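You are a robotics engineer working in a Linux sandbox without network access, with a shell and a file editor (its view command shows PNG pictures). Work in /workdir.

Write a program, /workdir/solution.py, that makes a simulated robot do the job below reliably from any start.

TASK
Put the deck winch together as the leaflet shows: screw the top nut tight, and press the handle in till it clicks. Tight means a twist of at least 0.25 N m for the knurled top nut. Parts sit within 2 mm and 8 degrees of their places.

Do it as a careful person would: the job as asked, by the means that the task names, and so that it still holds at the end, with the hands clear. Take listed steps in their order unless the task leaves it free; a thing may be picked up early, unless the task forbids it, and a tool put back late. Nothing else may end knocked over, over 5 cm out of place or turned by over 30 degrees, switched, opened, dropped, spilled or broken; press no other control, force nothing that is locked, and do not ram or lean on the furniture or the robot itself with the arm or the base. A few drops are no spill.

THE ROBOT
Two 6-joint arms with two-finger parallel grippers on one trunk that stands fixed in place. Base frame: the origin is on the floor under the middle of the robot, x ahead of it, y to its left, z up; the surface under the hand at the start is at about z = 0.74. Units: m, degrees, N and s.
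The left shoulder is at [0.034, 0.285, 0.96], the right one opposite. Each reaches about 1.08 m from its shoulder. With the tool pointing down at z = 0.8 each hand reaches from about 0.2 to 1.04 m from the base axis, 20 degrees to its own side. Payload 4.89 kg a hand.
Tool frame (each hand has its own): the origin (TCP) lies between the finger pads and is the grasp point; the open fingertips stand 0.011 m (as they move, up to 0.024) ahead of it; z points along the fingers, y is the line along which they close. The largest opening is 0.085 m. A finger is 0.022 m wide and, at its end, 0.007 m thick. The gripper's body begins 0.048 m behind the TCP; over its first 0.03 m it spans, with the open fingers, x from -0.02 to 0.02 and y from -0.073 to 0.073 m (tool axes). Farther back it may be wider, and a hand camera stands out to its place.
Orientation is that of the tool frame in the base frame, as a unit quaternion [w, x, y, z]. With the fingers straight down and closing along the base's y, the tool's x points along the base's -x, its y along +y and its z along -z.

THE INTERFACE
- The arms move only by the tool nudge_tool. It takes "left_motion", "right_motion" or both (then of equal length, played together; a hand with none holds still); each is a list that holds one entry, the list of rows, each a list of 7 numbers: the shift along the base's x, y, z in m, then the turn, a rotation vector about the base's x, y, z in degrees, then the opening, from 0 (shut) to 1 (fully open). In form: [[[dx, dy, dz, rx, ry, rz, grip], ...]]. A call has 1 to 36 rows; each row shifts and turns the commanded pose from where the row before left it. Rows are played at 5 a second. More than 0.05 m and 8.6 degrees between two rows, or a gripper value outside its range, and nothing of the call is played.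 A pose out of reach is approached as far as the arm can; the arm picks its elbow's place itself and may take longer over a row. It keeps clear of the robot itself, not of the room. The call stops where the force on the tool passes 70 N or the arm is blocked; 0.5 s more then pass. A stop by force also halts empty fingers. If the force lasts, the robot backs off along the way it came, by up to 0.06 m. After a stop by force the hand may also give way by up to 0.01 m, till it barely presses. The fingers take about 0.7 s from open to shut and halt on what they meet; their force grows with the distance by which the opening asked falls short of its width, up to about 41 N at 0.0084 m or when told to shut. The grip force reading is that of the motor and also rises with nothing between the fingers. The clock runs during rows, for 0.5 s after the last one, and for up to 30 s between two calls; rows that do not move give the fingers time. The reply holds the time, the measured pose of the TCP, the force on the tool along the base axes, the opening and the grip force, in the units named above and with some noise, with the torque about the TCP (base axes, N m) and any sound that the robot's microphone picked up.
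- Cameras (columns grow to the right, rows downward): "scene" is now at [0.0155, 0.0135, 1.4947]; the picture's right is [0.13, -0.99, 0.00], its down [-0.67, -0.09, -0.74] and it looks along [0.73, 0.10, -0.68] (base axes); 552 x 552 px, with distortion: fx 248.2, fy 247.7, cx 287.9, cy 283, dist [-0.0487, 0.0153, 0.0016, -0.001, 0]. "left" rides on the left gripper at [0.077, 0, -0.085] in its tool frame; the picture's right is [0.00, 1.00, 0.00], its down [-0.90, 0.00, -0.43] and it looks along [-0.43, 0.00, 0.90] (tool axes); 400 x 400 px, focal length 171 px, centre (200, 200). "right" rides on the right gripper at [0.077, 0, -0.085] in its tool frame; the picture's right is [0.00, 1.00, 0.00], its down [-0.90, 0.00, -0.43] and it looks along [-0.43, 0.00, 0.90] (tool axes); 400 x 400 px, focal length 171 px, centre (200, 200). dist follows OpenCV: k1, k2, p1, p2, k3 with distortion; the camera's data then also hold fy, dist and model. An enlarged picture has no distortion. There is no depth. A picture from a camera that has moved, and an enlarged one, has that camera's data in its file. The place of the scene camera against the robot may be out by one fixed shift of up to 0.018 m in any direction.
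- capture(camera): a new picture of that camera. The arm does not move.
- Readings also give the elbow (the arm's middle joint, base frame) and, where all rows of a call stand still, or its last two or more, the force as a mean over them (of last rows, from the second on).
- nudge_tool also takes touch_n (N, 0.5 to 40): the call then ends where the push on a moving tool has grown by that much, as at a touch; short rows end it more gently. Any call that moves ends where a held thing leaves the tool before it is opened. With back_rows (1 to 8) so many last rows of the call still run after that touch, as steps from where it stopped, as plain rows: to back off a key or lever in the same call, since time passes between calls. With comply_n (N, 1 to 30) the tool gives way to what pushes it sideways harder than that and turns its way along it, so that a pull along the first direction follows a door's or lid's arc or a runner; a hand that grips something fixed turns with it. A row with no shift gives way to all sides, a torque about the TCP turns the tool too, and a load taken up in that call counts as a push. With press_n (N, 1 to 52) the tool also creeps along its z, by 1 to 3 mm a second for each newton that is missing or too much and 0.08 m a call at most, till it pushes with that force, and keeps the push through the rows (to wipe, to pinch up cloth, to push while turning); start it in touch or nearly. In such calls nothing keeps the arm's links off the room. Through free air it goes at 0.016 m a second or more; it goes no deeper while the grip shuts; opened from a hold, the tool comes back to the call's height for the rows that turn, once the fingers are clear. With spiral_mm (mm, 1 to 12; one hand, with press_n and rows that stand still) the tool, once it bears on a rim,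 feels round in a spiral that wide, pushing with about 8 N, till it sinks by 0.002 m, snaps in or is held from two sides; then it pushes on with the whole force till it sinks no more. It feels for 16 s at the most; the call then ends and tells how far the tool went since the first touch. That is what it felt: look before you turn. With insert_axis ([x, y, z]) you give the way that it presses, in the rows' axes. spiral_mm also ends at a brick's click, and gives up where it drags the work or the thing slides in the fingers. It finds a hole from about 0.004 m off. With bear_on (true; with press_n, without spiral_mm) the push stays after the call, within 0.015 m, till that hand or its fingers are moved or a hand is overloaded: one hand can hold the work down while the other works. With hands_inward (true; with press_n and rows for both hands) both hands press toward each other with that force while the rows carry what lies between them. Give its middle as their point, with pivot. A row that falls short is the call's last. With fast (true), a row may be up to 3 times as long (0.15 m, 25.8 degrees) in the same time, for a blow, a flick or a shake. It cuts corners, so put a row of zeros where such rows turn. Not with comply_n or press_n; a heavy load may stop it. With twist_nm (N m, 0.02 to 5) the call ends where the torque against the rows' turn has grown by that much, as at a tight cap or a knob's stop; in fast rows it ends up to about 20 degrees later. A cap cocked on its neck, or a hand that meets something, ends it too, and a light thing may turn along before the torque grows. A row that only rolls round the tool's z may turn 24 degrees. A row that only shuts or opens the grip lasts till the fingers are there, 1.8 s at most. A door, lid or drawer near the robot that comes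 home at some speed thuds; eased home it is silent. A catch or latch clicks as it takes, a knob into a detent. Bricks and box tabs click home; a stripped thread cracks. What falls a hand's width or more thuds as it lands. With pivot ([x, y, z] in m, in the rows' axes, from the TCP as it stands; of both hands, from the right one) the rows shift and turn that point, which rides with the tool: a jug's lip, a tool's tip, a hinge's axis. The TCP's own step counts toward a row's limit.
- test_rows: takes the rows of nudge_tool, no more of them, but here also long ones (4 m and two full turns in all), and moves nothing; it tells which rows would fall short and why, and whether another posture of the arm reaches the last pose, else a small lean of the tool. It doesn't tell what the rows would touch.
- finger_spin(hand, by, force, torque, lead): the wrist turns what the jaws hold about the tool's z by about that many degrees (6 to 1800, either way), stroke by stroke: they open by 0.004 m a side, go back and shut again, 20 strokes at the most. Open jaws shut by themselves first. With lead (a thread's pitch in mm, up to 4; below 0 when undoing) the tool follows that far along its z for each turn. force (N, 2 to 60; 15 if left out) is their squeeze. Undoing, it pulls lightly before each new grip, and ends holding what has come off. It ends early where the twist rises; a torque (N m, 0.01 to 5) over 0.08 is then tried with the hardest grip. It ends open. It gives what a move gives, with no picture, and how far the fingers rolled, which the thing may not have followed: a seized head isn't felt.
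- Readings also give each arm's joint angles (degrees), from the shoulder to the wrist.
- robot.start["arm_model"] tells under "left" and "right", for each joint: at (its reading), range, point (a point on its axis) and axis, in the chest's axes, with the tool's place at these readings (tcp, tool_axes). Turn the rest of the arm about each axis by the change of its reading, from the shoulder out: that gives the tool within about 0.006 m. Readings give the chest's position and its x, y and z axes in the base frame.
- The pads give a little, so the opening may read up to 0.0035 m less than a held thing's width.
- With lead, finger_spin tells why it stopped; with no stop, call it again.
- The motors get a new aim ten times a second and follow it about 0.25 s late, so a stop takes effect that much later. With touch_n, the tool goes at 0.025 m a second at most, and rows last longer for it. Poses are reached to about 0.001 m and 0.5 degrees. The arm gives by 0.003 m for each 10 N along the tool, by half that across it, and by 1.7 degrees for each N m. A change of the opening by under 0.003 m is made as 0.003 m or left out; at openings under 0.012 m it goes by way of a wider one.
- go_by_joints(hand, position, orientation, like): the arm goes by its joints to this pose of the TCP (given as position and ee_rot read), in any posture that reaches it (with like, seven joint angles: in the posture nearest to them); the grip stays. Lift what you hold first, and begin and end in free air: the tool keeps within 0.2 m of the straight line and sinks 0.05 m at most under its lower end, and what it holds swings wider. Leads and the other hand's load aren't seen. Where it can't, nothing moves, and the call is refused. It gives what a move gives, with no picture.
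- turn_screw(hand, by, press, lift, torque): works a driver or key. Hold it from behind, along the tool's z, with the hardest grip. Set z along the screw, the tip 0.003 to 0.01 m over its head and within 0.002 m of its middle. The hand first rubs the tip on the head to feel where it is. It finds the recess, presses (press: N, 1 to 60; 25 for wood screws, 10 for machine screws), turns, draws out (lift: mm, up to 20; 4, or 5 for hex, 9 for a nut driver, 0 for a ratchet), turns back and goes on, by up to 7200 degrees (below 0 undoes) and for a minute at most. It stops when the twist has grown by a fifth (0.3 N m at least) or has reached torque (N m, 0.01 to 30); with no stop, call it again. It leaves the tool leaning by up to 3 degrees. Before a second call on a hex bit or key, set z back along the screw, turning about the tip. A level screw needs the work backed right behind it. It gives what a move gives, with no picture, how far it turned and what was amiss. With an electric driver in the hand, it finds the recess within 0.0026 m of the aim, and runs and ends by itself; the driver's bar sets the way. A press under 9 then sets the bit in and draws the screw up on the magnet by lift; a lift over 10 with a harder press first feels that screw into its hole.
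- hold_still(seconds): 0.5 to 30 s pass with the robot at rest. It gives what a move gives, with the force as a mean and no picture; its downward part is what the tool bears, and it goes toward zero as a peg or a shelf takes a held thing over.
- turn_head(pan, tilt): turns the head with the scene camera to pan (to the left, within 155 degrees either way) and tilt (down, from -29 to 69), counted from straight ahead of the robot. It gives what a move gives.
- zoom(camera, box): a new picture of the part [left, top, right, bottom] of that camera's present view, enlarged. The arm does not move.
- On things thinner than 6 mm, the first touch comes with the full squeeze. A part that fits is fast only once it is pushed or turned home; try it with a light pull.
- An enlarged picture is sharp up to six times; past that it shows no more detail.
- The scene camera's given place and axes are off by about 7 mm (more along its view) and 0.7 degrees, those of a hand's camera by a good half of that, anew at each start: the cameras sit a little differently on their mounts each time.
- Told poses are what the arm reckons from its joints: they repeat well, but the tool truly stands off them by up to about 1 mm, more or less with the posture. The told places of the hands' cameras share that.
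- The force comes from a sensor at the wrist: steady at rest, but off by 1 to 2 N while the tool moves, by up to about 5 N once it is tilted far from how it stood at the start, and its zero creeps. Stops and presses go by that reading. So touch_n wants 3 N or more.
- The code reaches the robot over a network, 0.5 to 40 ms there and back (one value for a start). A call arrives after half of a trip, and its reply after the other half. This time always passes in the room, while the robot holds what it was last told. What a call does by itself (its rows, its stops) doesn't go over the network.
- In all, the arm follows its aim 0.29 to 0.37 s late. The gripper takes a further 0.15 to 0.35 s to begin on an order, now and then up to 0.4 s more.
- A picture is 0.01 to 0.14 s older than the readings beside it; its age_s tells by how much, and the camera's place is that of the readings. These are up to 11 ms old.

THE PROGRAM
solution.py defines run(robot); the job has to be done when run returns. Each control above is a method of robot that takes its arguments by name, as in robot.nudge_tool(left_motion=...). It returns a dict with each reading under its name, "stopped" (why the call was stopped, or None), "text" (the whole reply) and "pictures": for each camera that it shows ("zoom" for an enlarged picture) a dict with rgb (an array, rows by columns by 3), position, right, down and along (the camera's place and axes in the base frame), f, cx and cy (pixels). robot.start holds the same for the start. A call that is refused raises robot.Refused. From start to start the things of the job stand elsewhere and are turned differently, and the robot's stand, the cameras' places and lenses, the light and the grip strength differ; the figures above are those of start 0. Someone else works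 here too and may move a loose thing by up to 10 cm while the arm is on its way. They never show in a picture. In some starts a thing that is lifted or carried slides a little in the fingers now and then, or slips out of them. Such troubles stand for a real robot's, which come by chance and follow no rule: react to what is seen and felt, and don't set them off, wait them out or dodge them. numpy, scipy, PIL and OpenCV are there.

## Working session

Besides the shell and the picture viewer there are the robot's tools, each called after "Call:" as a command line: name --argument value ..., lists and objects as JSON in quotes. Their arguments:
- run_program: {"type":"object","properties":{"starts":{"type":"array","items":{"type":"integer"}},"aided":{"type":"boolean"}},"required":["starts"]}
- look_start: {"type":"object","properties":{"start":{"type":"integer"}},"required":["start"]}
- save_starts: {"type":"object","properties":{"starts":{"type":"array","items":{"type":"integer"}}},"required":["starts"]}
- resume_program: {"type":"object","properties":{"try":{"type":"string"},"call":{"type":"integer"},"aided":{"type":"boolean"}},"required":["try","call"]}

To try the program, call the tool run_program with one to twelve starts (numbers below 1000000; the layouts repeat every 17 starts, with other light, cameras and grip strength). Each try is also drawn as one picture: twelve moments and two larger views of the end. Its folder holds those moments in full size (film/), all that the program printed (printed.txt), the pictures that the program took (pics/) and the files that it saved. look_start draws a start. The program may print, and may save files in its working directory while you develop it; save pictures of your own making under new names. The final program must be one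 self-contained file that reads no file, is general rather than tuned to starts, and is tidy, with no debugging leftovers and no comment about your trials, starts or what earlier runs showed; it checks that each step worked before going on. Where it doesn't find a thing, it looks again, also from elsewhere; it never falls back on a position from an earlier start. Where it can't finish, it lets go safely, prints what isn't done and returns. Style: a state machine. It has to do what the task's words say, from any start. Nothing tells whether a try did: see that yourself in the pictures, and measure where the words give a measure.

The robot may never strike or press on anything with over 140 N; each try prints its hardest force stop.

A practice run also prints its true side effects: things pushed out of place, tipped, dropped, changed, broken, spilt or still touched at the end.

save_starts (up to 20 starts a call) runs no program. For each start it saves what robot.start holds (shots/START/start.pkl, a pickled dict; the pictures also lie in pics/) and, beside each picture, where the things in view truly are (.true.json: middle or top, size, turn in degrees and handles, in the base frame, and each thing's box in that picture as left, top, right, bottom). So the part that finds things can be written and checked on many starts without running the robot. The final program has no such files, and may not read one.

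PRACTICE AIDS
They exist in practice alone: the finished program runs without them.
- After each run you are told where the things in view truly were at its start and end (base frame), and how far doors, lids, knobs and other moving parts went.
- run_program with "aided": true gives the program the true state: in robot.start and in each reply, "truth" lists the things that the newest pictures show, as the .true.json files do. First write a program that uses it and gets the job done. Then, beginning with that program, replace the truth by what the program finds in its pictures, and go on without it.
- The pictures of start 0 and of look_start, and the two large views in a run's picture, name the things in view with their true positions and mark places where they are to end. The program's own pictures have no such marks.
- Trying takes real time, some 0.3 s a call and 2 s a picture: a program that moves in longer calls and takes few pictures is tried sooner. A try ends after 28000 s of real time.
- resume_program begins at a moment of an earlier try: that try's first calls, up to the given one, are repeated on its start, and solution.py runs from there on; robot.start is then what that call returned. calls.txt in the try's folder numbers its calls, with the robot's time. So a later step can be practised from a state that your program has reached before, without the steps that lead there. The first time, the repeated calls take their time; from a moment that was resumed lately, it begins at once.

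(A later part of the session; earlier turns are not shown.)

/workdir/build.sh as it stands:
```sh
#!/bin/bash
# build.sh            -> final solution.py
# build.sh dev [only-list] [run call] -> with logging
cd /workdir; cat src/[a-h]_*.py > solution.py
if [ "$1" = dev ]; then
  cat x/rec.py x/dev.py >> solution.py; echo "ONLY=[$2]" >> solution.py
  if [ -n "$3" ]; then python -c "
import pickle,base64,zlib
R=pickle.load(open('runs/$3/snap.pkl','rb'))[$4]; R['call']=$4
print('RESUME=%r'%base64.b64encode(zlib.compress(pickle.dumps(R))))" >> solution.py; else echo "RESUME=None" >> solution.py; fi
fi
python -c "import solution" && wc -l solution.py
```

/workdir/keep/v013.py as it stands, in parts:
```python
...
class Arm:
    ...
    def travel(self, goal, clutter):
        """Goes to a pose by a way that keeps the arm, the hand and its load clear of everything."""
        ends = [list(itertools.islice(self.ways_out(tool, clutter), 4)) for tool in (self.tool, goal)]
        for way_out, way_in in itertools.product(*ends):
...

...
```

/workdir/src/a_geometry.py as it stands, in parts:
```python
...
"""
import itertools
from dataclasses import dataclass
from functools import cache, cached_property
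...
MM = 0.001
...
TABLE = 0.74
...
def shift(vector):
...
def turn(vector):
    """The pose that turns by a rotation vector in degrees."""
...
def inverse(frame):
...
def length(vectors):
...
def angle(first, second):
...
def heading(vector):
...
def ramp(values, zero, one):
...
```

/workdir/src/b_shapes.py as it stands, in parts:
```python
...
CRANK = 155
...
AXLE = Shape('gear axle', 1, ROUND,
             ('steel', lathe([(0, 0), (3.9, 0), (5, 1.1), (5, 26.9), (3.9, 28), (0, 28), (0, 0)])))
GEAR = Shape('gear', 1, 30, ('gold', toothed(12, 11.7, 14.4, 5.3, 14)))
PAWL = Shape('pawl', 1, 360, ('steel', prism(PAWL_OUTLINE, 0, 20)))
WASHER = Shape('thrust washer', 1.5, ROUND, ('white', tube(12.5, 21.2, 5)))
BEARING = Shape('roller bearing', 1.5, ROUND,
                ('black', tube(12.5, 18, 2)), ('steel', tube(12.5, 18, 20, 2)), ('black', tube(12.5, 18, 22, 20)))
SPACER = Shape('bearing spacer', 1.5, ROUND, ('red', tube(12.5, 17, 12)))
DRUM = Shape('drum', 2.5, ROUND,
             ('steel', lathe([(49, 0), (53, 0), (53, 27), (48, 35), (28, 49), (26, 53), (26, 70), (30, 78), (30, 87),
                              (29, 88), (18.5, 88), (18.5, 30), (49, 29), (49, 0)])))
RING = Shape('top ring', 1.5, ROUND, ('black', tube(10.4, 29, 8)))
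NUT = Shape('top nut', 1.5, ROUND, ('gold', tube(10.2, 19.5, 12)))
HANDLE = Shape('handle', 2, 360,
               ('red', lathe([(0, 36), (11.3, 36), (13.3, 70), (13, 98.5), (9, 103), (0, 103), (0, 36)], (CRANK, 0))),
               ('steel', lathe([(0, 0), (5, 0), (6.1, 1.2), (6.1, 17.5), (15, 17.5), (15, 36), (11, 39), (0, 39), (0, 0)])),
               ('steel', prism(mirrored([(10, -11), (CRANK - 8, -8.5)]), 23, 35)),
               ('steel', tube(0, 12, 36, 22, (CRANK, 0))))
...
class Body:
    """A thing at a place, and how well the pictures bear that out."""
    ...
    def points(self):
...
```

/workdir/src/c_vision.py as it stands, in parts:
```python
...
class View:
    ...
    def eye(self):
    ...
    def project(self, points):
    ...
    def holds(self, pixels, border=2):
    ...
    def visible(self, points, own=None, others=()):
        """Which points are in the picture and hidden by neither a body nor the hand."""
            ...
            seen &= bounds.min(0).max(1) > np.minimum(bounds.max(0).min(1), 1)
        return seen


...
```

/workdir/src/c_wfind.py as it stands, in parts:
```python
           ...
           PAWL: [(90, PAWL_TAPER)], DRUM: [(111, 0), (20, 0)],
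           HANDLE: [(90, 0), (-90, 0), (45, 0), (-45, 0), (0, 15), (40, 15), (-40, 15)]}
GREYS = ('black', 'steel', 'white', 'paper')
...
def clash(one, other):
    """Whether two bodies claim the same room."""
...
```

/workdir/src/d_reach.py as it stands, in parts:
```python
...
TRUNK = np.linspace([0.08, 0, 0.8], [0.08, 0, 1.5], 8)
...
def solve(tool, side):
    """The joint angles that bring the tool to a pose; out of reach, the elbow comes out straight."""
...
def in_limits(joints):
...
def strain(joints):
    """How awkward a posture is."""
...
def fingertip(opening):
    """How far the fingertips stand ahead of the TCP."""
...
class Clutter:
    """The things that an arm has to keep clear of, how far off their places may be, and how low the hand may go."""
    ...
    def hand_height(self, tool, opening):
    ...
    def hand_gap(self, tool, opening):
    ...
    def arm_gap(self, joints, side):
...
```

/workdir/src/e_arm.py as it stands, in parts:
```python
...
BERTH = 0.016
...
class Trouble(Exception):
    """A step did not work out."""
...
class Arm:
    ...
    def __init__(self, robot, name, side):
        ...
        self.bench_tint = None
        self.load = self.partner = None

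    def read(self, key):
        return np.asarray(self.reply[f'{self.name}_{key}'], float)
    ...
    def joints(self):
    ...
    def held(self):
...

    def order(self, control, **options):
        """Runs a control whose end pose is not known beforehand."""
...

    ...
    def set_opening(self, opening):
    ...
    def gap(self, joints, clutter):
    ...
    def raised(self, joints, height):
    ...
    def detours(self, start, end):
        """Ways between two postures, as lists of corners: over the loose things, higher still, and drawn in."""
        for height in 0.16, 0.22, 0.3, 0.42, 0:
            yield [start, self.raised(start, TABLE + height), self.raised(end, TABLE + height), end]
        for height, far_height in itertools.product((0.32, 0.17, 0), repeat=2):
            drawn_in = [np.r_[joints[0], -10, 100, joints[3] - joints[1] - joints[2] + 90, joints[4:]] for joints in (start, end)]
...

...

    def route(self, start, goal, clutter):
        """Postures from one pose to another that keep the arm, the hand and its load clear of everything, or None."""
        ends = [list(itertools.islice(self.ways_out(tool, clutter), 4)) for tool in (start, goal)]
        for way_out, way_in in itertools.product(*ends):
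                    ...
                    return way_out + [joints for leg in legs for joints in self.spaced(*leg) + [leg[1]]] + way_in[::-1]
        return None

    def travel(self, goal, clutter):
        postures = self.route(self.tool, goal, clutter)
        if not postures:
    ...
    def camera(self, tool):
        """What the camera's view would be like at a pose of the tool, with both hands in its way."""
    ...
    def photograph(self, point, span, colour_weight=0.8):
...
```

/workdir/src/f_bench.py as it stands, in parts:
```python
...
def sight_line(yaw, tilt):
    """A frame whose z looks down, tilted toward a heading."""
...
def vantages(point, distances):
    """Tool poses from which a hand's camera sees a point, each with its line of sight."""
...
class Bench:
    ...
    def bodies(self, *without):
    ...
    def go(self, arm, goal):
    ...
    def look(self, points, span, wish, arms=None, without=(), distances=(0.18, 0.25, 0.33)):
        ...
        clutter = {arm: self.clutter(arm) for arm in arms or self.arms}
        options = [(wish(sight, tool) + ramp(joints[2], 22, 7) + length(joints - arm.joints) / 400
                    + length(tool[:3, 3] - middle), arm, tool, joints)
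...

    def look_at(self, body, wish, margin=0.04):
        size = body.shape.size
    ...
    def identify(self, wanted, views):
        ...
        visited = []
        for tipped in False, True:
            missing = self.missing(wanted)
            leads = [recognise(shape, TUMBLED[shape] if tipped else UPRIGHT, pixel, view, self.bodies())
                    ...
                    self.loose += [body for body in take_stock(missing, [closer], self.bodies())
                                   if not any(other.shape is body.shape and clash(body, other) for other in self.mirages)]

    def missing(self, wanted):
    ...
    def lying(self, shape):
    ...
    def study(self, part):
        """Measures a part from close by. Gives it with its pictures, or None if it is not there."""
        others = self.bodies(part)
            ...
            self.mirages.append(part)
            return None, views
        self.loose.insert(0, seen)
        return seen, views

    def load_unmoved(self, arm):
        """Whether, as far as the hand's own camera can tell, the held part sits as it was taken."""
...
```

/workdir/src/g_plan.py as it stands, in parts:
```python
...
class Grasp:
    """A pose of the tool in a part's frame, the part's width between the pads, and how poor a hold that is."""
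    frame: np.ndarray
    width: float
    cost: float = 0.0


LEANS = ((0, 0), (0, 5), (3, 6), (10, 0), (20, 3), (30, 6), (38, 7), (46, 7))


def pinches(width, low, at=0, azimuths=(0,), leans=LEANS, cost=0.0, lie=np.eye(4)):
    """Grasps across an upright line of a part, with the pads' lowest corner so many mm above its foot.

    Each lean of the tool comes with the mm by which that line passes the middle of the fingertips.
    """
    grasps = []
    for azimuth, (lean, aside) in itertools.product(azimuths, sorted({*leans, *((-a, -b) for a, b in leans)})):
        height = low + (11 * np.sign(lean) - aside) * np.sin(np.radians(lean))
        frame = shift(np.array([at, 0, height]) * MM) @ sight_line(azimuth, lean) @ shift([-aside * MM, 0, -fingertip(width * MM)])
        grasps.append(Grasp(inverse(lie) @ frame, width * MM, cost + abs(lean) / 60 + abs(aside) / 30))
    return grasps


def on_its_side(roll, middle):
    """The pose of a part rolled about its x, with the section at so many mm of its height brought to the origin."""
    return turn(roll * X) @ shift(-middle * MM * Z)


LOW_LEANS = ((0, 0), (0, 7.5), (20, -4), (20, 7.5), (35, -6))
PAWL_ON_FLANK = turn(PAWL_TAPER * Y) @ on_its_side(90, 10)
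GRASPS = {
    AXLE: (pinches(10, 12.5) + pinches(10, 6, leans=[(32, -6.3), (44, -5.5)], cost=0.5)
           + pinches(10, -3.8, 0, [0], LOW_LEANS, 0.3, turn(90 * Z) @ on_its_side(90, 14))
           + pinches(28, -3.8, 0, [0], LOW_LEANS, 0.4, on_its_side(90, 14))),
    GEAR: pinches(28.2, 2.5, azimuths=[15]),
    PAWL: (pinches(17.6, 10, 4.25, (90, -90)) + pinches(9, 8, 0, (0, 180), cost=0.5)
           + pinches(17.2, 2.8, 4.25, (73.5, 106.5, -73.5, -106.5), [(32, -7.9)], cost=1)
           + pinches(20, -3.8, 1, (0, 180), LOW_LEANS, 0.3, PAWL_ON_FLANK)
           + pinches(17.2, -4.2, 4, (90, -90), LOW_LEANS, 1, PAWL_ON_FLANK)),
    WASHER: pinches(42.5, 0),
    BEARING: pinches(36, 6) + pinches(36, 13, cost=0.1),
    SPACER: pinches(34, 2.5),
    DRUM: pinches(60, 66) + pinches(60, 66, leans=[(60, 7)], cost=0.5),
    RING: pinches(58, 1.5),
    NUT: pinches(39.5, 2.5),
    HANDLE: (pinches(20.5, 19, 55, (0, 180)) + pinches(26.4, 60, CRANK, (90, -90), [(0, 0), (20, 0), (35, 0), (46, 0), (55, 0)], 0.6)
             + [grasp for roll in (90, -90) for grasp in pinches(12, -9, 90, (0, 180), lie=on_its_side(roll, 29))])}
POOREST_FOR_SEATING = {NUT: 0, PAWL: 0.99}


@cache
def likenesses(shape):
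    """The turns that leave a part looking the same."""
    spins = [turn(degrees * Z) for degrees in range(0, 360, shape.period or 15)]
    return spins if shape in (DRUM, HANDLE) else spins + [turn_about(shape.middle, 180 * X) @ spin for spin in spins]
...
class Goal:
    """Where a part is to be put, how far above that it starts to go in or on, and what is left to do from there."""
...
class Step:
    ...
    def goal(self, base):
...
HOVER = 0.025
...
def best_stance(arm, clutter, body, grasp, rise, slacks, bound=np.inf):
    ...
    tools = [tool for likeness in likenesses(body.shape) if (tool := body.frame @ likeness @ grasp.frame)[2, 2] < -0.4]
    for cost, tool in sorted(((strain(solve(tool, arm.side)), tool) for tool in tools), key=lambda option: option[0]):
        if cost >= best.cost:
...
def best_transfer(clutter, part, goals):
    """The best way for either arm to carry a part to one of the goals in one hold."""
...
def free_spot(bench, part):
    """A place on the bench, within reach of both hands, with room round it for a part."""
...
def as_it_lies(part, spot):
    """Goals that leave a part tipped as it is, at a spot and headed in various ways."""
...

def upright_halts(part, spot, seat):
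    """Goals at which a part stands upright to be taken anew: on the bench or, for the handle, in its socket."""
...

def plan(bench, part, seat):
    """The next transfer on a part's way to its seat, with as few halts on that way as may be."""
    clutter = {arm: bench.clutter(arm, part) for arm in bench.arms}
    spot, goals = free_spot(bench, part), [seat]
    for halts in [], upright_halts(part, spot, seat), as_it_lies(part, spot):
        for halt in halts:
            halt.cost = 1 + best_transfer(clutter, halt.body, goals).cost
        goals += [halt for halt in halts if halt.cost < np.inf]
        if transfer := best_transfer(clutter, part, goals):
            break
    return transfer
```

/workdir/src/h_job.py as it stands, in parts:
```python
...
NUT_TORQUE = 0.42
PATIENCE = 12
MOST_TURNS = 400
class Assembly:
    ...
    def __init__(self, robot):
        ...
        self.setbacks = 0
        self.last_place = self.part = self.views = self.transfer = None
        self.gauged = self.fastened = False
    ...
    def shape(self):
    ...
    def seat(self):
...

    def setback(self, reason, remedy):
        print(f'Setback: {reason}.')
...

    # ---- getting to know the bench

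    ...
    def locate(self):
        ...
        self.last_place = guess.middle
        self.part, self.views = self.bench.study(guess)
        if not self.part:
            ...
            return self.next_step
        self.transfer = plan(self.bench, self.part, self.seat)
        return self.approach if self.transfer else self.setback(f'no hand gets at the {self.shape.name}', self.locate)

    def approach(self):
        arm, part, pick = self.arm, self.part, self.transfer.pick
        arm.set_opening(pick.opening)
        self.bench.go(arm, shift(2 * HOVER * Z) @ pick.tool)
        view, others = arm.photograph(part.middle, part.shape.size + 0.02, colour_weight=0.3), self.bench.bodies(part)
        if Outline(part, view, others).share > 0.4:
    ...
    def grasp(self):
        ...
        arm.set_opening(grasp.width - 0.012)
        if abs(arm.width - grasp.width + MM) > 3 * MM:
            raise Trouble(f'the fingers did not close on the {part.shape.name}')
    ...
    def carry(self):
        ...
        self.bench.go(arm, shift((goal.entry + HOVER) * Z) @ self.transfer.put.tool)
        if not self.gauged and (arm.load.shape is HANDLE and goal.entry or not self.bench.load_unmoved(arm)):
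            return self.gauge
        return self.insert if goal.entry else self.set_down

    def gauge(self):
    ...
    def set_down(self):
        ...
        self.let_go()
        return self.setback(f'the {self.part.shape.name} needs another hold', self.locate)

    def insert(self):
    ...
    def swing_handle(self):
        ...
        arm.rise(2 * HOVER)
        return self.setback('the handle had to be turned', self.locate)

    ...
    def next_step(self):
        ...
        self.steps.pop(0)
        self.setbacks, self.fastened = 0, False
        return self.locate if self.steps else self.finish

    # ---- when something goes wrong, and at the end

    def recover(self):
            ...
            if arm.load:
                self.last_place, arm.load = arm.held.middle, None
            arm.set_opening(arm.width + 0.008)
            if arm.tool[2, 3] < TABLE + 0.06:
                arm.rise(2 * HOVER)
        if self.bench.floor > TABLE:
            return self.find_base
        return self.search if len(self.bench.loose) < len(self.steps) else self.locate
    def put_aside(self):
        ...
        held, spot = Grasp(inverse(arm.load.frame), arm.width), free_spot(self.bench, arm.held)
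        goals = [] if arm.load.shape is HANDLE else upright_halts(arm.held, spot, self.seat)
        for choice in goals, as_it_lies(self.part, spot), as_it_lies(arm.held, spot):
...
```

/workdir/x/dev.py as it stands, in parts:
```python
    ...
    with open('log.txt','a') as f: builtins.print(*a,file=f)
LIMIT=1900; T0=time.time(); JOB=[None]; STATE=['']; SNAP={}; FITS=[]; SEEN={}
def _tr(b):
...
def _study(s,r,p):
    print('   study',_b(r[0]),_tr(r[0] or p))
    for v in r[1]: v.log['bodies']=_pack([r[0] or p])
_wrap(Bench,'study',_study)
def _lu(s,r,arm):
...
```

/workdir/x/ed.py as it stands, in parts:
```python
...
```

```bash
cd /workdir && cat > /tmp/e.py <<'EOF'
exec(open('x/ed.py').read())
sub(A,"import itertools\n","import heapq\nimport itertools\n")
between(F,"        options = [(wish(sight, tool) + ramp(joints[2], 22, 7)","    def look_at(self",'''        others, numbers = self.bodies(*without), itertools.count()
        options = sorted((wish(sight, tool) + ramp(joints[2], 22, 7) + length(joints - arm.joints) / 400
                          + length(tool[:3, 3] - middle), next(numbers), arm, tool, False)
                         for arm in clutter for tool, sight in vantages(middle, distances)
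                         if in_limits(joints := solve(tool, arm.side)))
        while options:
            cost, number, arm, tool, judged = heapq.heappop(options)
            if judged and arm.route(tool, clutter[arm]):
                self.go(arm, tool)
                return arm.photograph(middle, span)
            if not judged and arm.gap(solve(tool, arm.side), clutter[arm]) > BERTH + 7 * MM:
                hidden = 1 - arm.camera(tool).visible(probes, others=others).mean()
                heapq.heappush(options, (cost + 2.5 * hidden, number, arm, tool, True))
        raise Trouble('no camera gets a view of the place')

''')
sub(E,"def route(self, start, goal, clutter):","def route(self, goal, clutter):")
sub(E,"Postures from one pose to another that keep","Postures on a way to a pose that keeps")
sub(E,"for tool in (start, goal)]","for tool in (self.tool, goal)]")
sub(E,"self.route(self.tool, goal, clutter)","self.route(goal, clutter)")
sub(E,'''        for height in 0.16, 0.22, 0.3, 0.42, 0:
            yield [start, self.raised(start, TABLE + height), self.raised(end, TABLE + height), end]
''','''        for height, far_height in (0.16, 0.16), (0.22, 0.22), (0.3, 0.3), (0.42, 0.42), (0, 0), (0.26, 0), (0, 0.26):
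            yield [start, self.raised(start, TABLE + height), self.raised(end, TABLE + far_height), end]
''')
EOF
python /tmp/e.py && ./build.sh dev && cat > x/pa.py <<'EOF'
# plan every step offline from the first snapshot of each run
exec(open('/workdir/x/pl.py').read())
for run in sys.argv[1:]:
    job=job_from(run); b=job.bench; print('==',run,(b.base.frame[:2,3]/MM).round())
    while job.steps:
        P=b.lying(job.shape)
        if not P: print('  none',job.shape.name)
        else:
            p=P[0]; s=chain(job,p,job.seat)
            if '|' in s or 'NONE' in s or 'pick 0 put 0' not in s: print('  ',p.shape.name,((p.middle-b.base.frame[:3,3])/MM).round(),'yaw %.0f tilt %.0f'%(heading(p.frame[:3,0]),angle(p.axis,Z)),s)
            if p in b.loose: b.loose.remove(p)
        b.fitted.append(job.seat.body); job.steps.pop(0)
EOF
python x/pa.py 013_start0 013_start3 013_start10; python x/tv.py 013_start3 013_start10
```

```text
1820 solution.py
== 013_start0 [791.   0.]
   pawl [-124.   44.   10.] yaw 100 tilt 0 right pick 10 put 10 w 17.6 cost 0.17 0.06 0.36 goal 0.0 0s
   thrust washer [ 68. 267.  29.] yaw -18 tilt 0 left pick 38 put 38 w 42.5 cost 0.87 0.01 0.17 goal 0.0 1s
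   roller bearing [209.  55.  11.] yaw 2 tilt 0 left pick 30 put 30 w 36.0 cost 0.70 0.09 0.03 goal 0.0 0s
   top nut [ 6. 87. 17.] yaw 180 tilt 30 left pick 30 put 0 w 39.5 cost 0.00 0.34 0.25 goal 0.0 1s
   handle [101. -88.  18.] yaw 83 tilt 96 NONE 3s
== 013_start3 [740.  50.]
   pawl [82. 41. 24.] yaw 82 tilt 0 left pick 10 put 10 w 17.6 cost 0.17 0.02 0.35 goal 0.0 0s
   thrust washer [ 38. 278.  28.] yaw 0 tilt 0 left pick 30 put 30 w 42.5 cost 0.70 0.02 0.41 goal 0.0 1s
   bearing spacer [228. -32.   6.] yaw 4 tilt 0 left pick 30 put 30 w 34.0 cost 0.70 0.06 0.45 goal 0.0 0s
   handle [  20. -300.   49.] yaw -94 tilt 11 right pick 11 put 0 w 26.4 cost 0.60 0.08 0.03 goal 0.0 0s
== 013_start10 [790. -50.]
   gear axle [146. -11.  14.] yaw 11 tilt 0 right pick 10 put 10 w 10.0 cost 0.17 0.21 0.51 goal 0.0 0s
   pawl [200. -97.  10.] yaw -159 tilt 0 NONE 11s
   pawl [182. 122.  10.] yaw 111 tilt 0 left pick 20 put 20 w 17.6 cost 0.43 0.57 0.51 goal 0.0 0s
   thrust washer [ 61. 291.  28.] yaw -4 tilt 0 left pick 38 put 38 w 42.5 cost 0.87 0.01 0.14 goal 0.0 1s
   roller bearing [  -3. -124.   11.] yaw -166 tilt 5 right pick 5 put 0 w 36.0 cost 0.10 0.04 0.28 goal 0.0 1s
   bearing spacer [-99. -59.   6.] yaw -3 tilt 0 right pick 3 put 3 w 34.0 cost 0.25 0.66 0.33 goal 0.0 6s
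   roller bearing [143. -87.  11.] yaw 1 tilt 0 right pick 10 put 10 w 36.0 cost 0.17 0.03 0.01 goal 0.0 0s
   handle [-171.  -77.   14.] yaw 73 tilt 91 left pick 3 put 3 w 12.0 cost 0.00 0.15 0.03 goal 3.6 3s | right pick 56 put 35 w 26.4 cost 1.18 0.06 0.01 goal 1.3 1s
```

View /workdir/v/a.png

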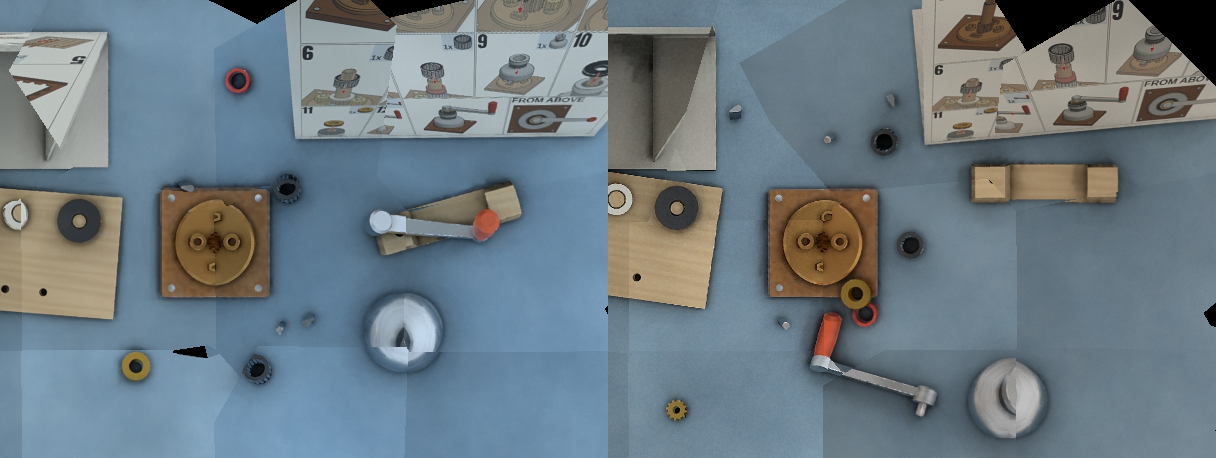

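```bash
cd /workdir && cat > x/why.py <<'EOF'
# why a pick fails
from collections import Counter
def why(job,part,grasps=None):
    b=job.bench
    for arm in b.arms:
        c=b.clutter(arm,part); n=Counter(); best=[]
        for g in grasps or GRASPS[part.shape]:
            for l in likenesses(part.shape):
                tool=part.frame@l@g.frame
                if tool[2,2]>=-.4: continue
                L=[shift(h*Z)@tool for h in np.linspace(0,.05,4)]; J=[solve(t,arm.side) for t in L]
                hg=min(c.hand_gap(t,g.width+.005) for t in L)
                r='limits' if not all(map(in_limits,J)) else 'floor' if c.hand_height(tool,g.width)<.0004 else 'arm' if min(c.arm_gap(j,arm.side) for j in J)<.012 else 'hand' if hg<.0007 else 'ok'
                n[r]+=1
                if r in('hand','ok'): best.append((round(float(hg)/MM,1),round(g.width/MM,1),round(angle(tool[:3,2],-Z)),round(heading(tool[:3,0])),round(g.cost,2)))
        print(arm.name,dict(n),sorted(best)[::-1][:6])
def at_step(run,k,call=None):
    job=job_from(run,call); b=job.bench
    while len(job.steps)>14-k:
        P=b.lying(job.shape)
        if P: b.loose.remove(P[0])
        b.fitted.append(job.seat.body); job.steps.pop(0)
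    return job
EOF
cat > /tmp/t.py <<'EOF'
exec(open('/workdir/x/pl.py').read()); exec(open('/workdir/x/why.py').read())
job=at_step('013_start0',13); p=job.bench.lying(HANDLE)[0]; print(p.frame); why(job,p)
job=at_step('013_start10',4); p=job.bench.lying(PAWL)[0]; why(job,p)
for r in '013_start3','013_start10':
  S=pickle.load(open(f'runs/{r}/snap.pkl','rb')); job=job_from(r,max(S))
  for p in job.bench.lying(PAWL): print(r,(p.middle-job.bench.base.frame[:3,3])/MM,heading(p.frame[:3,0]),angle(p.axis,Z),p.score); why(job,p)
EOF
python /tmp/t.py; python x/tv.py 013_start0 013_start5
```

```text
[[ 0.12   0.097  0.988  0.832]
 [ 0.992 -0.05  -0.116 -0.158]
 [ 0.038  0.994 -0.102  0.76 ]
 [ 0.     0.     0.     1.   ]]
left {'limits': 32, 'arm': 2, 'hand': 2} [(-6.9, 12.0, 36, 88, 0.87), (-6.9, 12.0, 36, -92, 0.87)]
right {'limits': 16, 'hand': 20} [(0.1, 12.0, 23, 81, 0.43), (0.1, 12.0, 23, -99, 0.43), (-0.0, 12.0, 14, 82, 0.17), (-0.0, 12.0, 14, -98, 0.17), (-0.8, 12.0, 41, 78, 0.87), (-0.8, 12.0, 41, -102, 0.87)]
left {'limits': 72} []
right {'limits': 66, 'hand': 6} [(-18.9, 9.0, 46, -159, 1.5), (-19.4, 9.0, 38, -159, 1.37), (-19.8, 9.0, 30, 21, 1.2), (-19.8, 9.0, 30, -159, 1.2), (-20.0, 9.0, 20, 21, 0.93), (-20.0, 9.0, 20, -159, 0.93)]
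013_start3 [80.73  40.873 10.   ] 82.72942481439833 0.0 0.9999058545039374
left {'limits': 29, 'hand': 37, 'arm': 6} [(-1.2, 17.6, 10, 173, 0.17), (-1.4, 17.6, 3, 173, 0.25), (-1.9, 17.6, 0, 173, 0.17), (-2.8, 17.6, 20, 173, 0.43), (-3.3, 17.6, 10, 173, 0.17), (-3.3, 17.6, 3, 173, 0.25)]
right {'hand': 38, 'limits': 34} [(-1.4, 17.6, 3, 173, 0.25), (-1.4, 17.6, 3, -7, 0.25), (-2.8, 17.6, 20, 173, 0.43), (-2.8, 17.6, 20, -7, 0.43), (-3.3, 17.6, 10, 173, 0.17), (-3.3, 17.6, 10, -7, 0.17)]
013_start10 [199.736 -97.026  10.   ] -159.31059705205118 0.0 0.9592740885975367
left {'limits': 72} []
right {'limits': 66, 'hand': 6} [(-19.1, 9.0, 46, -159, 1.5), (-19.3, 9.0, 38, -159, 1.37), (-19.9, 9.0, 30, 21, 1.2), (-19.9, 9.0, 30, -159, 1.2), (-19.9, 9.0, 20, 21, 0.93), (-19.9, 9.0, 20, -159, 0.93)]
013_start10 [181.83  122.203  10.   ] 110.65565851274772 0.0 0.8262494560310117
left {'ok': 11, 'hand': 1, 'limits': 52, 'arm': 7, 'floor': 1} [(14.4, 17.2, 32, -143, 1.8), (11.3, 17.6, 30, -159, 0.7), (9.6, 17.6, 38, -159, 0.87), (9.5, 17.6, 46, 21, 1.0), (7.0, 17.6, 20, -159, 0.43), (6.4, 17.2, 32, 4, 1.8)]
right {'limits': 63, 'ok': 1, 'arm': 7, 'floor': 1} [(11.3, 17.6, 30, -159, 0.7)]
```

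View /workdir/v/a.png

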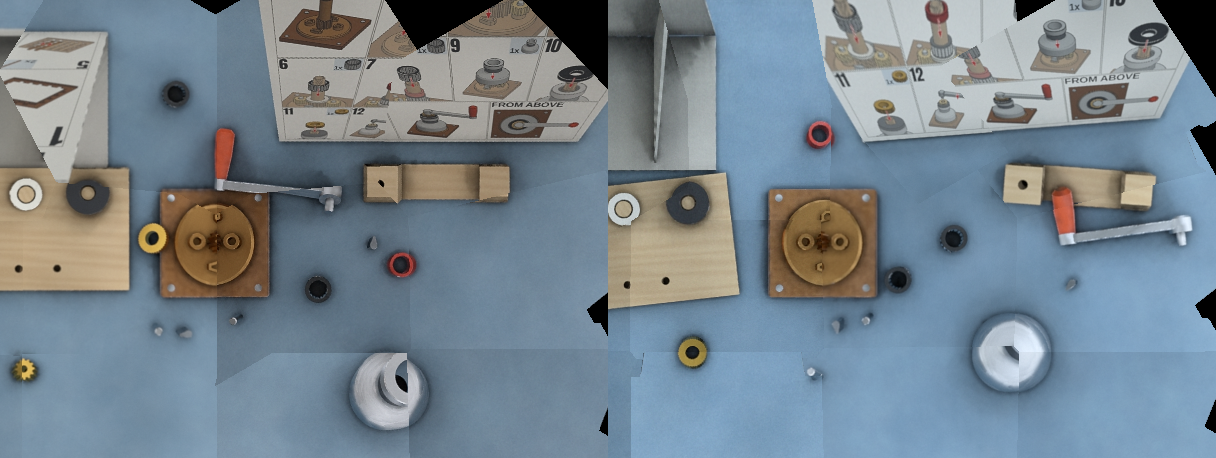

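```bash
cd /workdir && cat > /tmp/e.py <<'EOF'
exec(open('x/ed.py').read())
# grasps
between(G,'''    """A pose of the tool in a part's frame, the part's width''',"def on_its_side",'''    """A pose of the tool in a part's frame, the part's width between the pads, and how poor a hold that is.

    A part that may swivel as the pads close on it can end up narrower by its give.
    """
    frame: np.ndarray
    width: float
    cost: float = 0.0
    give: float = 0.0


LEANS = ((0, 0), (0, 5), (3, 6), (10, 0), (20, 3), (30, 6), (38, 7), (46, 7), (55, 7))


def pinches(width, low, at=0, azimuths=(0,), leans=LEANS, cost=0.0, lie=np.eye(4), give=0):
    """Grasps across an upright line of a part, with the pads' lowest corner so many mm above its foot.

    Each lean of the tool comes with the mm by which that line passes the middle of the fingertips.
    """
    grasps = []
    for azimuth, (lean, aside) in itertools.product(azimuths, sorted({*leans, *((-a, -b) for a, b in leans)})):
        height = low + (11 * np.sign(lean) - aside) * np.sin(np.radians(lean))
        tips = shift(np.array([at, 0, height]) * MM) @ sight_line(azimuth, lean)
        frame = inverse(lie) @ tips @ shift([-aside * MM, 0, -fingertip(width * MM)])
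        grasps.append(Grasp(frame, width * MM, cost + abs(lean) / 60 + abs(aside) / 30, give * MM))
    return grasps


''')
between(G,"GRASPS = {","POOREST_FOR_SEATING",'''GRASPS = {
    AXLE: [*pinches(10, 12.5), *pinches(10, 17, cost=0.3), *pinches(10, 6, leans=[(32, -6.3), (44, -5.5)], cost=0.5),
           *pinches(10, -3.8, 0, [0], LOW_LEANS, 0.3, turn(90 * Z) @ on_its_side(90, 14)),
           *pinches(28, -3.8, 0, [0], LOW_LEANS, 0.4, on_its_side(90, 14))],
    GEAR: pinches(28.2, 2.5, azimuths=[15]),
    PAWL: [*pinches(17.6, 10, 4.25, (90, -90)), *pinches(9, 8, 0, (0, 180), cost=0.5),
           *pinches(17.6, 15, 4.25, (90, -90), [(0, 0)], cost=0.6), *pinches(9, 15, 0, (0, 180), [(0, 0)], cost=1),
           *pinches(17.2, 2.8, 4.25, (73.5, 106.5, -73.5, -106.5), [(32, -7.9)], cost=1),
           *pinches(17, 6, 4.2, (65, 115, -65, -115), cost=1, give=8),
           *pinches(14, 6, 3.6, (40, 140, -40, -140), cost=1.2, give=5),
           *pinches(9.6, 6, 0, (16.5, 163.5, -16.5, -163.5), cost=1),
           *pinches(20, -3.8, 1, (0, 180), LOW_LEANS, 0.3, PAWL_ON_FLANK),
           *pinches(17.2, -4.2, 4, (90, -90), LOW_LEANS, 1, PAWL_ON_FLANK)],
    WASHER: pinches(42.5, 0),
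    BEARING: [*pinches(36, 6), *pinches(36, 13, cost=0.1)],
    SPACER: pinches(34, 2.5),
    DRUM: [*pinches(60, 66), *pinches(60, 66, leans=[(60, 7)], cost=0.5)],
    RING: pinches(58, 1.5),
    NUT: pinches(39.5, 2.5),
    HANDLE: [*pinches(20.5, 19, 55, (0, 180)),
             *pinches(26.4, 60, CRANK, (90, -90), [(0, 0), (20, 0), (35, 0), (46, 0), (55, 0)], 0.6),
             *[grasp for roll, low, at in itertools.product((90, -90), (-9, -3), (65, 90, 115))
               for grasp in pinches(12, low, at, (0, 180), LEANS, abs(at - 90) / 80 + (low + 9) / 20, on_its_side(roll, 29))]]}
''')
sub(H,"if abs(arm.width - grasp.width + MM) > 3 * MM:","if not -4 * MM - grasp.give < arm.width - grasp.width < 2 * MM:")
# handle identification
sub(W,"HANDLE: [(90, 0), (-90, 0)","HANDLE: [(0, 0), (90, 0), (-90, 0)")
sub(F,"        for tipped in False, True:\n","        for tipped in [True] if HANDLE in wanted else [False, True]:\n")
sub(F,'''                                   if not any(other.shape is body.shape and clash(body, other) for other in self.mirages)]
''','''                                   if closer.holds(closer.project(body.points)[0]).mean() > 0.85
                                   and not any(other.shape is body.shape and clash(body, other) for other in self.mirages)]
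''')
EOF
python /tmp/e.py && ./build.sh dev && python /tmp/t.py && python x/pa.py 013_start0 013_start5 013_start10; grep -n "WASHER: pinches" -A0 src/g_plan.py; grep -n "washer" runs/013_start*/log.txt | grep study
```

```text
1832 solution.py
[[ 0.12   0.097  0.988  0.832]
 [ 0.992 -0.05  -0.116 -0.158]
 [ 0.038  0.994 -0.102  0.76 ]
 [ 0.     0.     0.     1.   ]]
left {'limits': 178, 'arm': 23, 'hand': 8, 'floor': 1} [(-2.3, 12.0, 44, 89, 1.61), (-2.3, 12.0, 44, -91, 1.61), (-3.3, 12.0, 36, 88, 1.17), (-3.3, 12.0, 36, -92, 1.17), (-5.4, 12.0, 44, 89, 1.31), (-5.4, 12.0, 44, -91, 1.31)]
right {'limits': 90, 'ok': 77, 'hand': 43} [(16.2, 12.0, 33, 80, 1.31), (16.2, 12.0, 33, -100, 1.31), (14.1, 12.0, 41, 78, 1.48), (14.1, 12.0, 23, 81, 1.05), (14.1, 12.0, 23, -99, 1.05), (12.7, 12.0, 48, 77, 1.61)]
left {'limits': 288} []
right {'limits': 234, 'hand': 32, 'floor': 7, 'arm': 11, 'ok': 4} [(8.5, 17.0, 30, 136, 1.7), (2.4, 14.0, 38, 161, 2.07), (2.4, 14.0, 38, -19, 2.07), (1.7, 17.0, 30, -44, 1.7), (-2.2, 14.0, 30, 161, 1.9), (-2.2, 14.0, 30, -19, 1.9)]
013_start3 [80.73  40.873 10.   ] 82.72942481439833 0.0 0.9999058545039374
left {'limits': 78, 'hand': 170, 'arm': 31, 'floor': 6, 'ok': 3} [(1.2, 17.6, 0, 173, 0.6), (1.0, 9.0, 0, 83, 1.0), (1.0, 9.0, 0, -97, 1.0), (-1.2, 17.6, 10, 173, 0.17), (-1.4, 17.6, 3, 173, 0.25), (-1.9, 17.6, 0, 173, 0.17)]
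right {'hand': 131, 'limits': 140, 'floor': 5, 'arm': 8, 'ok': 4} [(1.2, 17.6, 0, 173, 0.6), (1.2, 17.6, 0, -7, 0.6), (1.0, 9.0, 0, 83, 1.0), (1.0, 9.0, 0, -97, 1.0), (-1.4, 17.6, 3, 173, 0.25), (-1.4, 17.6, 3, -7, 0.25)]
013_start10 [199.736 -97.026  10.   ] -159.31059705205118 0.0 0.9592740885975367
left {'limits': 288} []
right {'limits': 234, 'hand': 32, 'floor': 7, 'arm': 11, 'ok': 4} [(8.3, 17.0, 30, 136, 1.7), (2.2, 14.0, 38, 161, 2.07), (2.2, 14.0, 38, -19, 2.07), (1.6, 17.0, 30, -44, 1.7), (-2.4, 14.0, 30, 161, 1.9), (-2.4, 14.0, 30, -19, 1.9)]
013_start10 [181.83  122.203  10.   ] 110.65565851274772 0.0 0.8262494560310117
left {'arm': 25, 'ok': 18, 'hand': 5, 'limits': 233, 'floor': 7} [(14.4, 17.2, 32, -143, 1.8), (11.3, 17.6, 30, -159, 0.7), (9.6, 17.6, 38, -159, 0.87), (9.5, 17.6, 46, 21, 1.0), (7.5, 17.0, 30, 176, 1.7), (7.2, 17.0, 38, 176, 1.87)]
right {'limits': 264, 'ok': 4, 'arm': 15, 'floor': 5} [(20.3, 14.0, 55, 71, 2.35), (19.2, 14.0, 46, -109, 2.2), (18.1, 14.0, 46, 71, 2.2), (11.3, 17.6, 30, -159, 0.7)]
== 013_start0 [791.   0.]
   pawl [-124.   44.   10.] yaw 100 tilt 0 right pick 10 put 10 w 17.6 cost 0.17 0.06 0.36 goal 0.0 0s
   thrust washer [ 68. 267.  29.] yaw -18 tilt 0 left pick 38 put 38 w 42.5 cost 0.87 0.01 0.17 goal 0.0 1s
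   roller bearing [209.  55.  11.] yaw 2 tilt 0 left pick 30 put 30 w 36.0 cost 0.70 0.09 0.03 goal 0.0 0s
   top nut [ 6. 87. 17.] yaw 180 tilt 30 left pick 30 put 0 w 39.5 cost 0.00 0.34 0.25 goal 0.0 1s
   handle [101. -88.  18.] yaw 83 tilt 96 right pick 6 put 6 w 12.0 cost 0.31 0.27 0.09 goal 3.8 16s | right pick 61 put 35 w 26.4 cost 1.18 0.24 0.01 goal 1.3 2s
== 013_start5 [840.  50.]
   gear axle [-104.  -64.   14.] yaw 4 tilt 0 right pick 10 put 10 w 10.0 cost 0.17 0.01 0.43 goal 0.0 1s
   pawl [   5. -502.   10.] yaw -7 tilt 0 right pick 0 put 0 w 9.0 cost 0.67 0.59 0.03 goal 1.6 3s | left pick 10 put 10 w 17.6 cost 0.17 0.09 0.35 goal 0.0 0s
   thrust washer [ 45. 277.  28.] yaw -10 tilt 0 left pick 38 put 38 w 42.5 cost 0.87 0.01 0.19 goal 0.0 1s
   bearing spacer [153.   3.   6.] yaw 3 tilt 0 left pick 30 put 30 w 34.0 cost 0.70 0.08 0.43 goal 0.0 0s
   roller bearing [   6. -183.   11.] yaw 14 tilt 0 right pick 10 put 10 w 36.0 cost 0.17 0.01 0.02 goal 0.0 0s
   handle [  16. -414.   15.] yaw 81 tilt 100 right pick 10 put 10 w 12.0 cost 0.00 0.19 0.19 goal 4.0 12s | left pick 65 put 35 w 26.4 cost 1.18 0.18 0.04 goal 1.6 2s
== 013_start10 [790. -50.]
   gear axle [146. -11.  14.] yaw 11 tilt 0 right pick 10 put 10 w 10.0 cost 0.17 0.21 0.51 goal 0.0 0s
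   pawl [200. -97.  10.] yaw -159 tilt 0 right pick 30 put 30 w 17.0 cost 1.70 0.73 0.38 goal 1.9 5s | right pick 0 put 0 w 17.6 cost 0.00 0.01 0.92 goal 0.0 0s
   pawl [182. 122.  10.] yaw 111 tilt 0 left pick 20 put 20 w 17.6 cost 0.43 0.57 0.51 goal 0.0 0s
   thrust washer [ 61. 291.  28.] yaw -4 tilt 0 left pick 38 put 38 w 42.5 cost 0.87 0.01 0.14 goal 0.0 1s
   roller bearing [  -3. -124.   11.] yaw -166 tilt 5 right pick 5 put 0 w 36.0 cost 0.10 0.04 0.28 goal 0.0 1s
   bearing spacer [-99. -59.   6.] yaw -3 tilt 0 right pick 3 put 3 w 34.0 cost 0.25 0.66 0.33 goal 0.0 5s
   roller bearing [143. -87.  11.] yaw 1 tilt 0 right pick 10 put 10 w 36.0 cost 0.17 0.03 0.01 goal 0.0 0s
   handle [-171.  -77.   14.] yaw 73 tilt 91 left pick 3 put 3 w 12.0 cost 0.00 0.15 0.03 goal 3.6 13s | right pick 56 put 35 w 26.4 cost 1.18 0.06 0.01 goal 1.3 2s
52:    WASHER: pinches(42.5, 0),
runs/013_start1/log.txt:157:   study thrust washer 0.96 [858.  167.1 763.5] yaw 41 tilt 0 err [-0.   0.1  0.5] tt 0
runs/013_start2/log.txt:120:   study thrust washer 0.97 [807.5 266.7 763.5] yaw 31 tilt 0 err [-0.5 -0.3  0.5] tt 0
runs/013_start4/log.txt:120:   study thrust washer 0.96 [908.3 266.8 763.5] yaw 47 tilt 0 err [ 0.3 -0.2  0.5] tt 0
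runs/013_start6/log.txt:142:   study thrust washer 0.98 [881.2 321.  763.5] yaw 85 tilt 0 err [ 0.2 -0.   0.5] tt 0
runs/013_start6/log.txt:152:   study thrust washer 0.87 [880.2 314.7 764.4] yaw 74 tilt 27 err [0.2 0.7 0.4] tt 28
runs/013_start9/log.txt:135:   study thrust washer 0.96 [827.9 261.6 763.5] yaw 48 tilt 0 err [-0.1 -0.4  0.5] tt 0
```

```bash
cd /workdir; grep -B2 "DROP" runs/013_start*/log.txt runs/012_start*/log.txt | grep -v "^--" | cut -c6-190 | grep -v touch_ | head -50; grep -A3 "sits False" runs/013_start*/log.txt | grep "sits\|study" | cut -c6-150
```

```text
013_start1/log.txt-[97 t251 r242 c32] carry gear axle
013_start1/log.txt:   DROP 98 stopped in row 9 (left hand): the held t [0.7486, -0.0698, 0.9114] [0.4613, -0.4741, 1.1279] 0.0 0.0852
013_start1/log.txt-[234 t608 r537 c51] grasp pawl
013_start1/log.txt:   DROP 237 stopped in row 5 (right hand): the held  [0.4609, 0.4742, 1.128] [0.8879, -0.1711, 0.8187] 0.024 0.0
013_start1/log.txt-[351 t910 r781 c67] grasp drum
013_start1/log.txt:   DROP 354 stopped in row 7 (right hand): the held  [0.461, 0.4739, 1.1275] [0.6251, -0.3832, 0.8738] 0.0412 0.0484
013_start10/log.txt-[118 t304 r287 c37] grasp gear axle
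013_start10/log.txt:   DROP 121 stopped in row 6 (right hand): the held  [0.4604, 0.4734, 1.1291] [0.6736, 0.0047, 0.826] 0.0851 0.0
013_start6/log.txt-[240 t592 r545 c56] grasp thrust washer
013_start6/log.txt:   DROP 242 stopped in row 3 (left hand): the held t [0.8754, 0.3206, 0.7874] [0.4608, -0.4742, 1.1274] 0.0304 0.0244
013_start6/log.txt-[317 t809 r738 c68] carry roller bearing
013_start6/log.txt:   DROP 318 stopped in row 6 (left hand): the held t [0.7028, 0.0541, 0.9103] [0.4611, -0.4737, 1.1274] 0.024 0.0432
013_start1/log.txt:   sits False 0.79 [-0.   -0.    0.63 -3.48  5.46  2.52] err [0. 0. 0.] tt 0
013_start1/log.txt-   study pawl 0.83 [ 823.2 -103.3  774. ] yaw -90 tilt 0 err [0.2 0.7 0. ] tt 0
013_start9/log.txt:   sits False 0.76 [-0.    0.    0.86 -2.61 -5.67 -2.74] err [ 0.4 -0.4  0. ] tt 0
013_start9/log.txt-   study pawl 0.83 [757.3 -44.8 774. ] yaw 90 tilt 0 err [0.3 0.2 0. ] tt 0
```

```bash
cd /workdir && cat > /tmp/e.py <<'EOF'
exec(open('x/ed.py').read())
# aversion
sub(E,"        self.load = self.partner = None\n","        self.load = self.partner = None\n        self.tried = []\n")
sub(E,"    def order(self, control, **options):",'''    def reluctance(self, tool):
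        """How awkward a pose is, the more so if poses like it have been tried time and again."""
        joints = solve(tool, self.side)
        likeness = sum(ramp(abs(joints - other).max(), 60, 0) for other in self.tried)
        return strain(joints) + 0.5 * max(likeness - 1, 0)

    def order(self, control, **options):''')
sub(G,"sorted(((strain(solve(tool, arm.side)), tool) for tool in tools)","sorted(((arm.reluctance(tool), tool) for tool in tools)")
between(G,"def plan(bench, part, seat):",None,'''def plan(bench, part, seat):
    """The next transfer on a part's way to its seat, with as few halts on that way as may be."""
    clutter = {arm: bench.clutter(arm, part) for arm in bench.arms}
    spot, goals = free_spot(bench, part), [seat]
    for halts in [], upright_halts(part, spot, seat), as_it_lies(part, spot):
        for halt in halts:
            halt.cost = 1 + best_transfer(clutter, halt.body, goals).cost
        goals += [halt for halt in halts if halt.cost < np.inf]
        if transfer := best_transfer(clutter, part, goals):
            break
    return transfer


def plan_removal(bench, part):
    """A transfer that takes a part out of the way."""
    spot = free_spot(bench, part)
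    goals = as_it_lies(part, spot) if part.shape is HANDLE else standing(part, spot)
    return best_transfer({arm: bench.clutter(arm, part) for arm in bench.arms}, part, goals)


def overhangs(body, part):
    """Whether some of a body lies over a part."""
    undersides, tops = (one.points[one.shape.normals @ one.frame[2, :3] * sign > 0.5] for one, sign in ((body, -1), (part, 1)))
    distances, nearest = KDTree(tops[:, :2]).query(undersides[:, :2])
    return ((distances < part.shape.spacing / 2) & (undersides[:, 2] > tops[nearest, 2] - 2 * MM)).sum() > 5


def obstacle(bench, part):
    """The loose thing that keeps the hands from a part, if it is a loose one."""
    clutter = {arm: bench.clutter(arm, *bench.loose) for arm in bench.arms}
    free = best_transfer(clutter, part, [Goal(part)])
    gaps = {body: Clutter([body], TRUNK).hand_gap(free.pick.tool, free.pick.opening)
            for body in bench.loose if free and body is not part}
    return min((body for body in gaps if gaps[body] < 0.01), key=gaps.get, default=None)

''')
between(G,"def upright_halts(part, spot, seat):","def plan(",'''def standing(part, spot):
    """Goals at which a part stands upright at a spot."""
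    return [Goal(Body(part.shape, shift(spot) @ turn(yaw * Z))) for yaw in range(0, max(part.shape.period, 1), 45)]


def in_socket(seat):
    """Goals at which the handle stands in its socket but still points elsewhere."""
    return [Goal(Body(HANDLE, seat.body.frame @ turn(yaw * Z)), seat.entry) for yaw in range(-180, 0, 30)]


''')
sub(G,"for halts in [], upright_halts(part, spot, seat), as_it_lies(part, spot):","for halts in [], in_socket(seat) if part.shape is HANDLE else standing(part, spot), as_it_lies(part, spot):")
sub(H,"upright_halts(arm.held, spot, self.seat)","standing(arm.held, spot)")
# study gives only the part
sub(F,"Measures a part from close by. Gives it with its pictures, or None if it is not there.","Measures a part from close by. Gives it at its true place, or None if it is not there.")
sub(F,"            return None, views\n","            return None\n"); sub(F,"        return seen, views\n","        return seen\n")
sub(H,"self.last_place = self.part = self.views = self.transfer = None","self.last_place = self.part = self.transfer = None")
sub(H,"self.part, self.views = self.bench.study(guess)","self.part = self.bench.study(guess)")
sub(H,'''        self.transfer = plan(self.bench, self.part, self.seat)
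        return self.approach if self.transfer else self.setback(f'no hand gets at the {self.shape.name}', self.locate)
''','''        if any(overhangs(body, self.part) for body in self.bench.loose if body is not self.part):
            return self.make_room
        self.transfer = plan(self.bench, self.part, self.seat)
        return self.approach if self.transfer else self.make_room

    def make_room(self):
        """Takes away a loose part that lies on the wanted one or in the hand's way."""
        on_top = [body for body in self.bench.loose if body is not self.part and overhangs(body, self.part)]
        guess = on_top[0] if on_top else obstacle(self.bench, self.part)
        self.part = guess and self.bench.study(guess)
        self.transfer = self.part and plan_removal(self.bench, self.part)
        return self.approach if self.transfer else self.setback(f'no hand gets at the {self.shape.name}', self.locate)
''')
sub(H,'''        arm.set_opening(pick.opening)
        self.bench.go(arm, shift(2 * HOVER * Z) @ pick.tool)
''','''        arm.tried += [solve(stance.tool, arm.side) for stance in (pick, self.transfer.put)]
        arm.set_opening(pick.opening)
        self.bench.go(arm, shift(2 * HOVER * Z) @ pick.tool)
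''')
sub(H,'''        if not self.gauged and (arm.load.shape is HANDLE and goal.entry or not self.bench.load_unmoved(arm)):
            return self.gauge
        return self.insert if goal.entry else self.set_down
''','''        if not goal.entry:
            return self.set_down
        trusted = self.gauged or arm.load.shape is not HANDLE and self.bench.load_unmoved(arm)
        return self.insert if trusted else self.gauge
''')
sub(H,'''        return self.setback(f'the {self.part.shape.name} needs another hold', self.locate)''','''        return self.try_again(self.locate)''')
sub(H,'''        return self.setback('the handle had to be turned', self.locate)''','''        return self.try_again(self.locate)''')
between(H,"    def setback(self, reason, remedy):","    # ---- getting to know",'''    def try_again(self, state):
        self.setbacks += 1
        return state if self.setbacks < PATIENCE else self.finish

    def setback(self, reason, remedy):
        print(f'Setback: {reason}.')
        return self.try_again(remedy)

''')
sub(H,'''        self.setbacks, self.fastened = 0, False
''','''        self.setbacks, self.fastened = 0, False
        for arm in self.bench.arms:
            arm.tried.clear()
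''')
sub(H,'''                self.last_place, arm.load = arm.held.middle, None
            arm.set_opening(arm.width + 0.008)
''','''                self.last_place, arm.load = arm.held.middle, None
                if length((self.last_place - self.seat.body.middle)[:2]) < 0.01:
                    self.bench.loose.insert(0, self.seat.body)  # it may have fallen into its seat
            if arm.width > arm.opening + 2 * MM:
                arm.set_opening(arm.width + 0.008)
''')
sub(H,"PATIENCE = 12","PATIENCE = 16")
# dev
sub('x/dev.py','''    print('   study',_b(r[0]),_tr(r[0] or p))
    for v in r[1]: v.log['bodies']=_pack([r[0] or p])
_wrap(Bench,'study',_study)''','''    print('   study',_b(r),_tr(r or p))
    for l in LOG[SEEN['n']:]: l['bodies']=_pack([r or p])
_wrap(Bench,'study',_study,lambda *a:SEEN.update(n=len(LOG)))''')
sub('x/dev.py',"LIMIT=1900","LIMIT=2400")
EOF
python /tmp/e.py && ./build.sh dev && cat > /tmp/t.py <<'EOF'
exec(open('/workdir/x/pl.py').read()); exec(open('/workdir/x/why.py').read())
for r in sorted(glob.glob('runs/013_*')):
    job=job_from(r[5:]); b=job.bench
    print(r,[(x.shape.name,y.shape.name) for x in b.loose for y in b.loose if x is not y and overhangs(x,y)])
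job=at_step('013_start10',8); b=job.bench; p=b.lying(SPACER)[0]
o=obstacle(b,p); print(o and o.shape.name, show(plan_removal(b,b.lying(NUT)[0])), show(plan_removal(b,b.lying(HANDLE)[0])))
EOF
python /tmp/t.py
```

```text
1884 solution.py
runs/013_start0 []
runs/013_start1 []
runs/013_start10 [('top nut', 'bearing spacer')]
runs/013_start2 []
runs/013_start3 []
runs/013_start4 []
runs/013_start5 []
runs/013_start6 []
runs/013_start9 []
handle right pick 0 put 0 w 39.5 cost 0.00 0.32 0.00 goal 0.0 right pick 3 put 3 w 12.0 cost 0.00 0.13 0.04 goal 0.0
```

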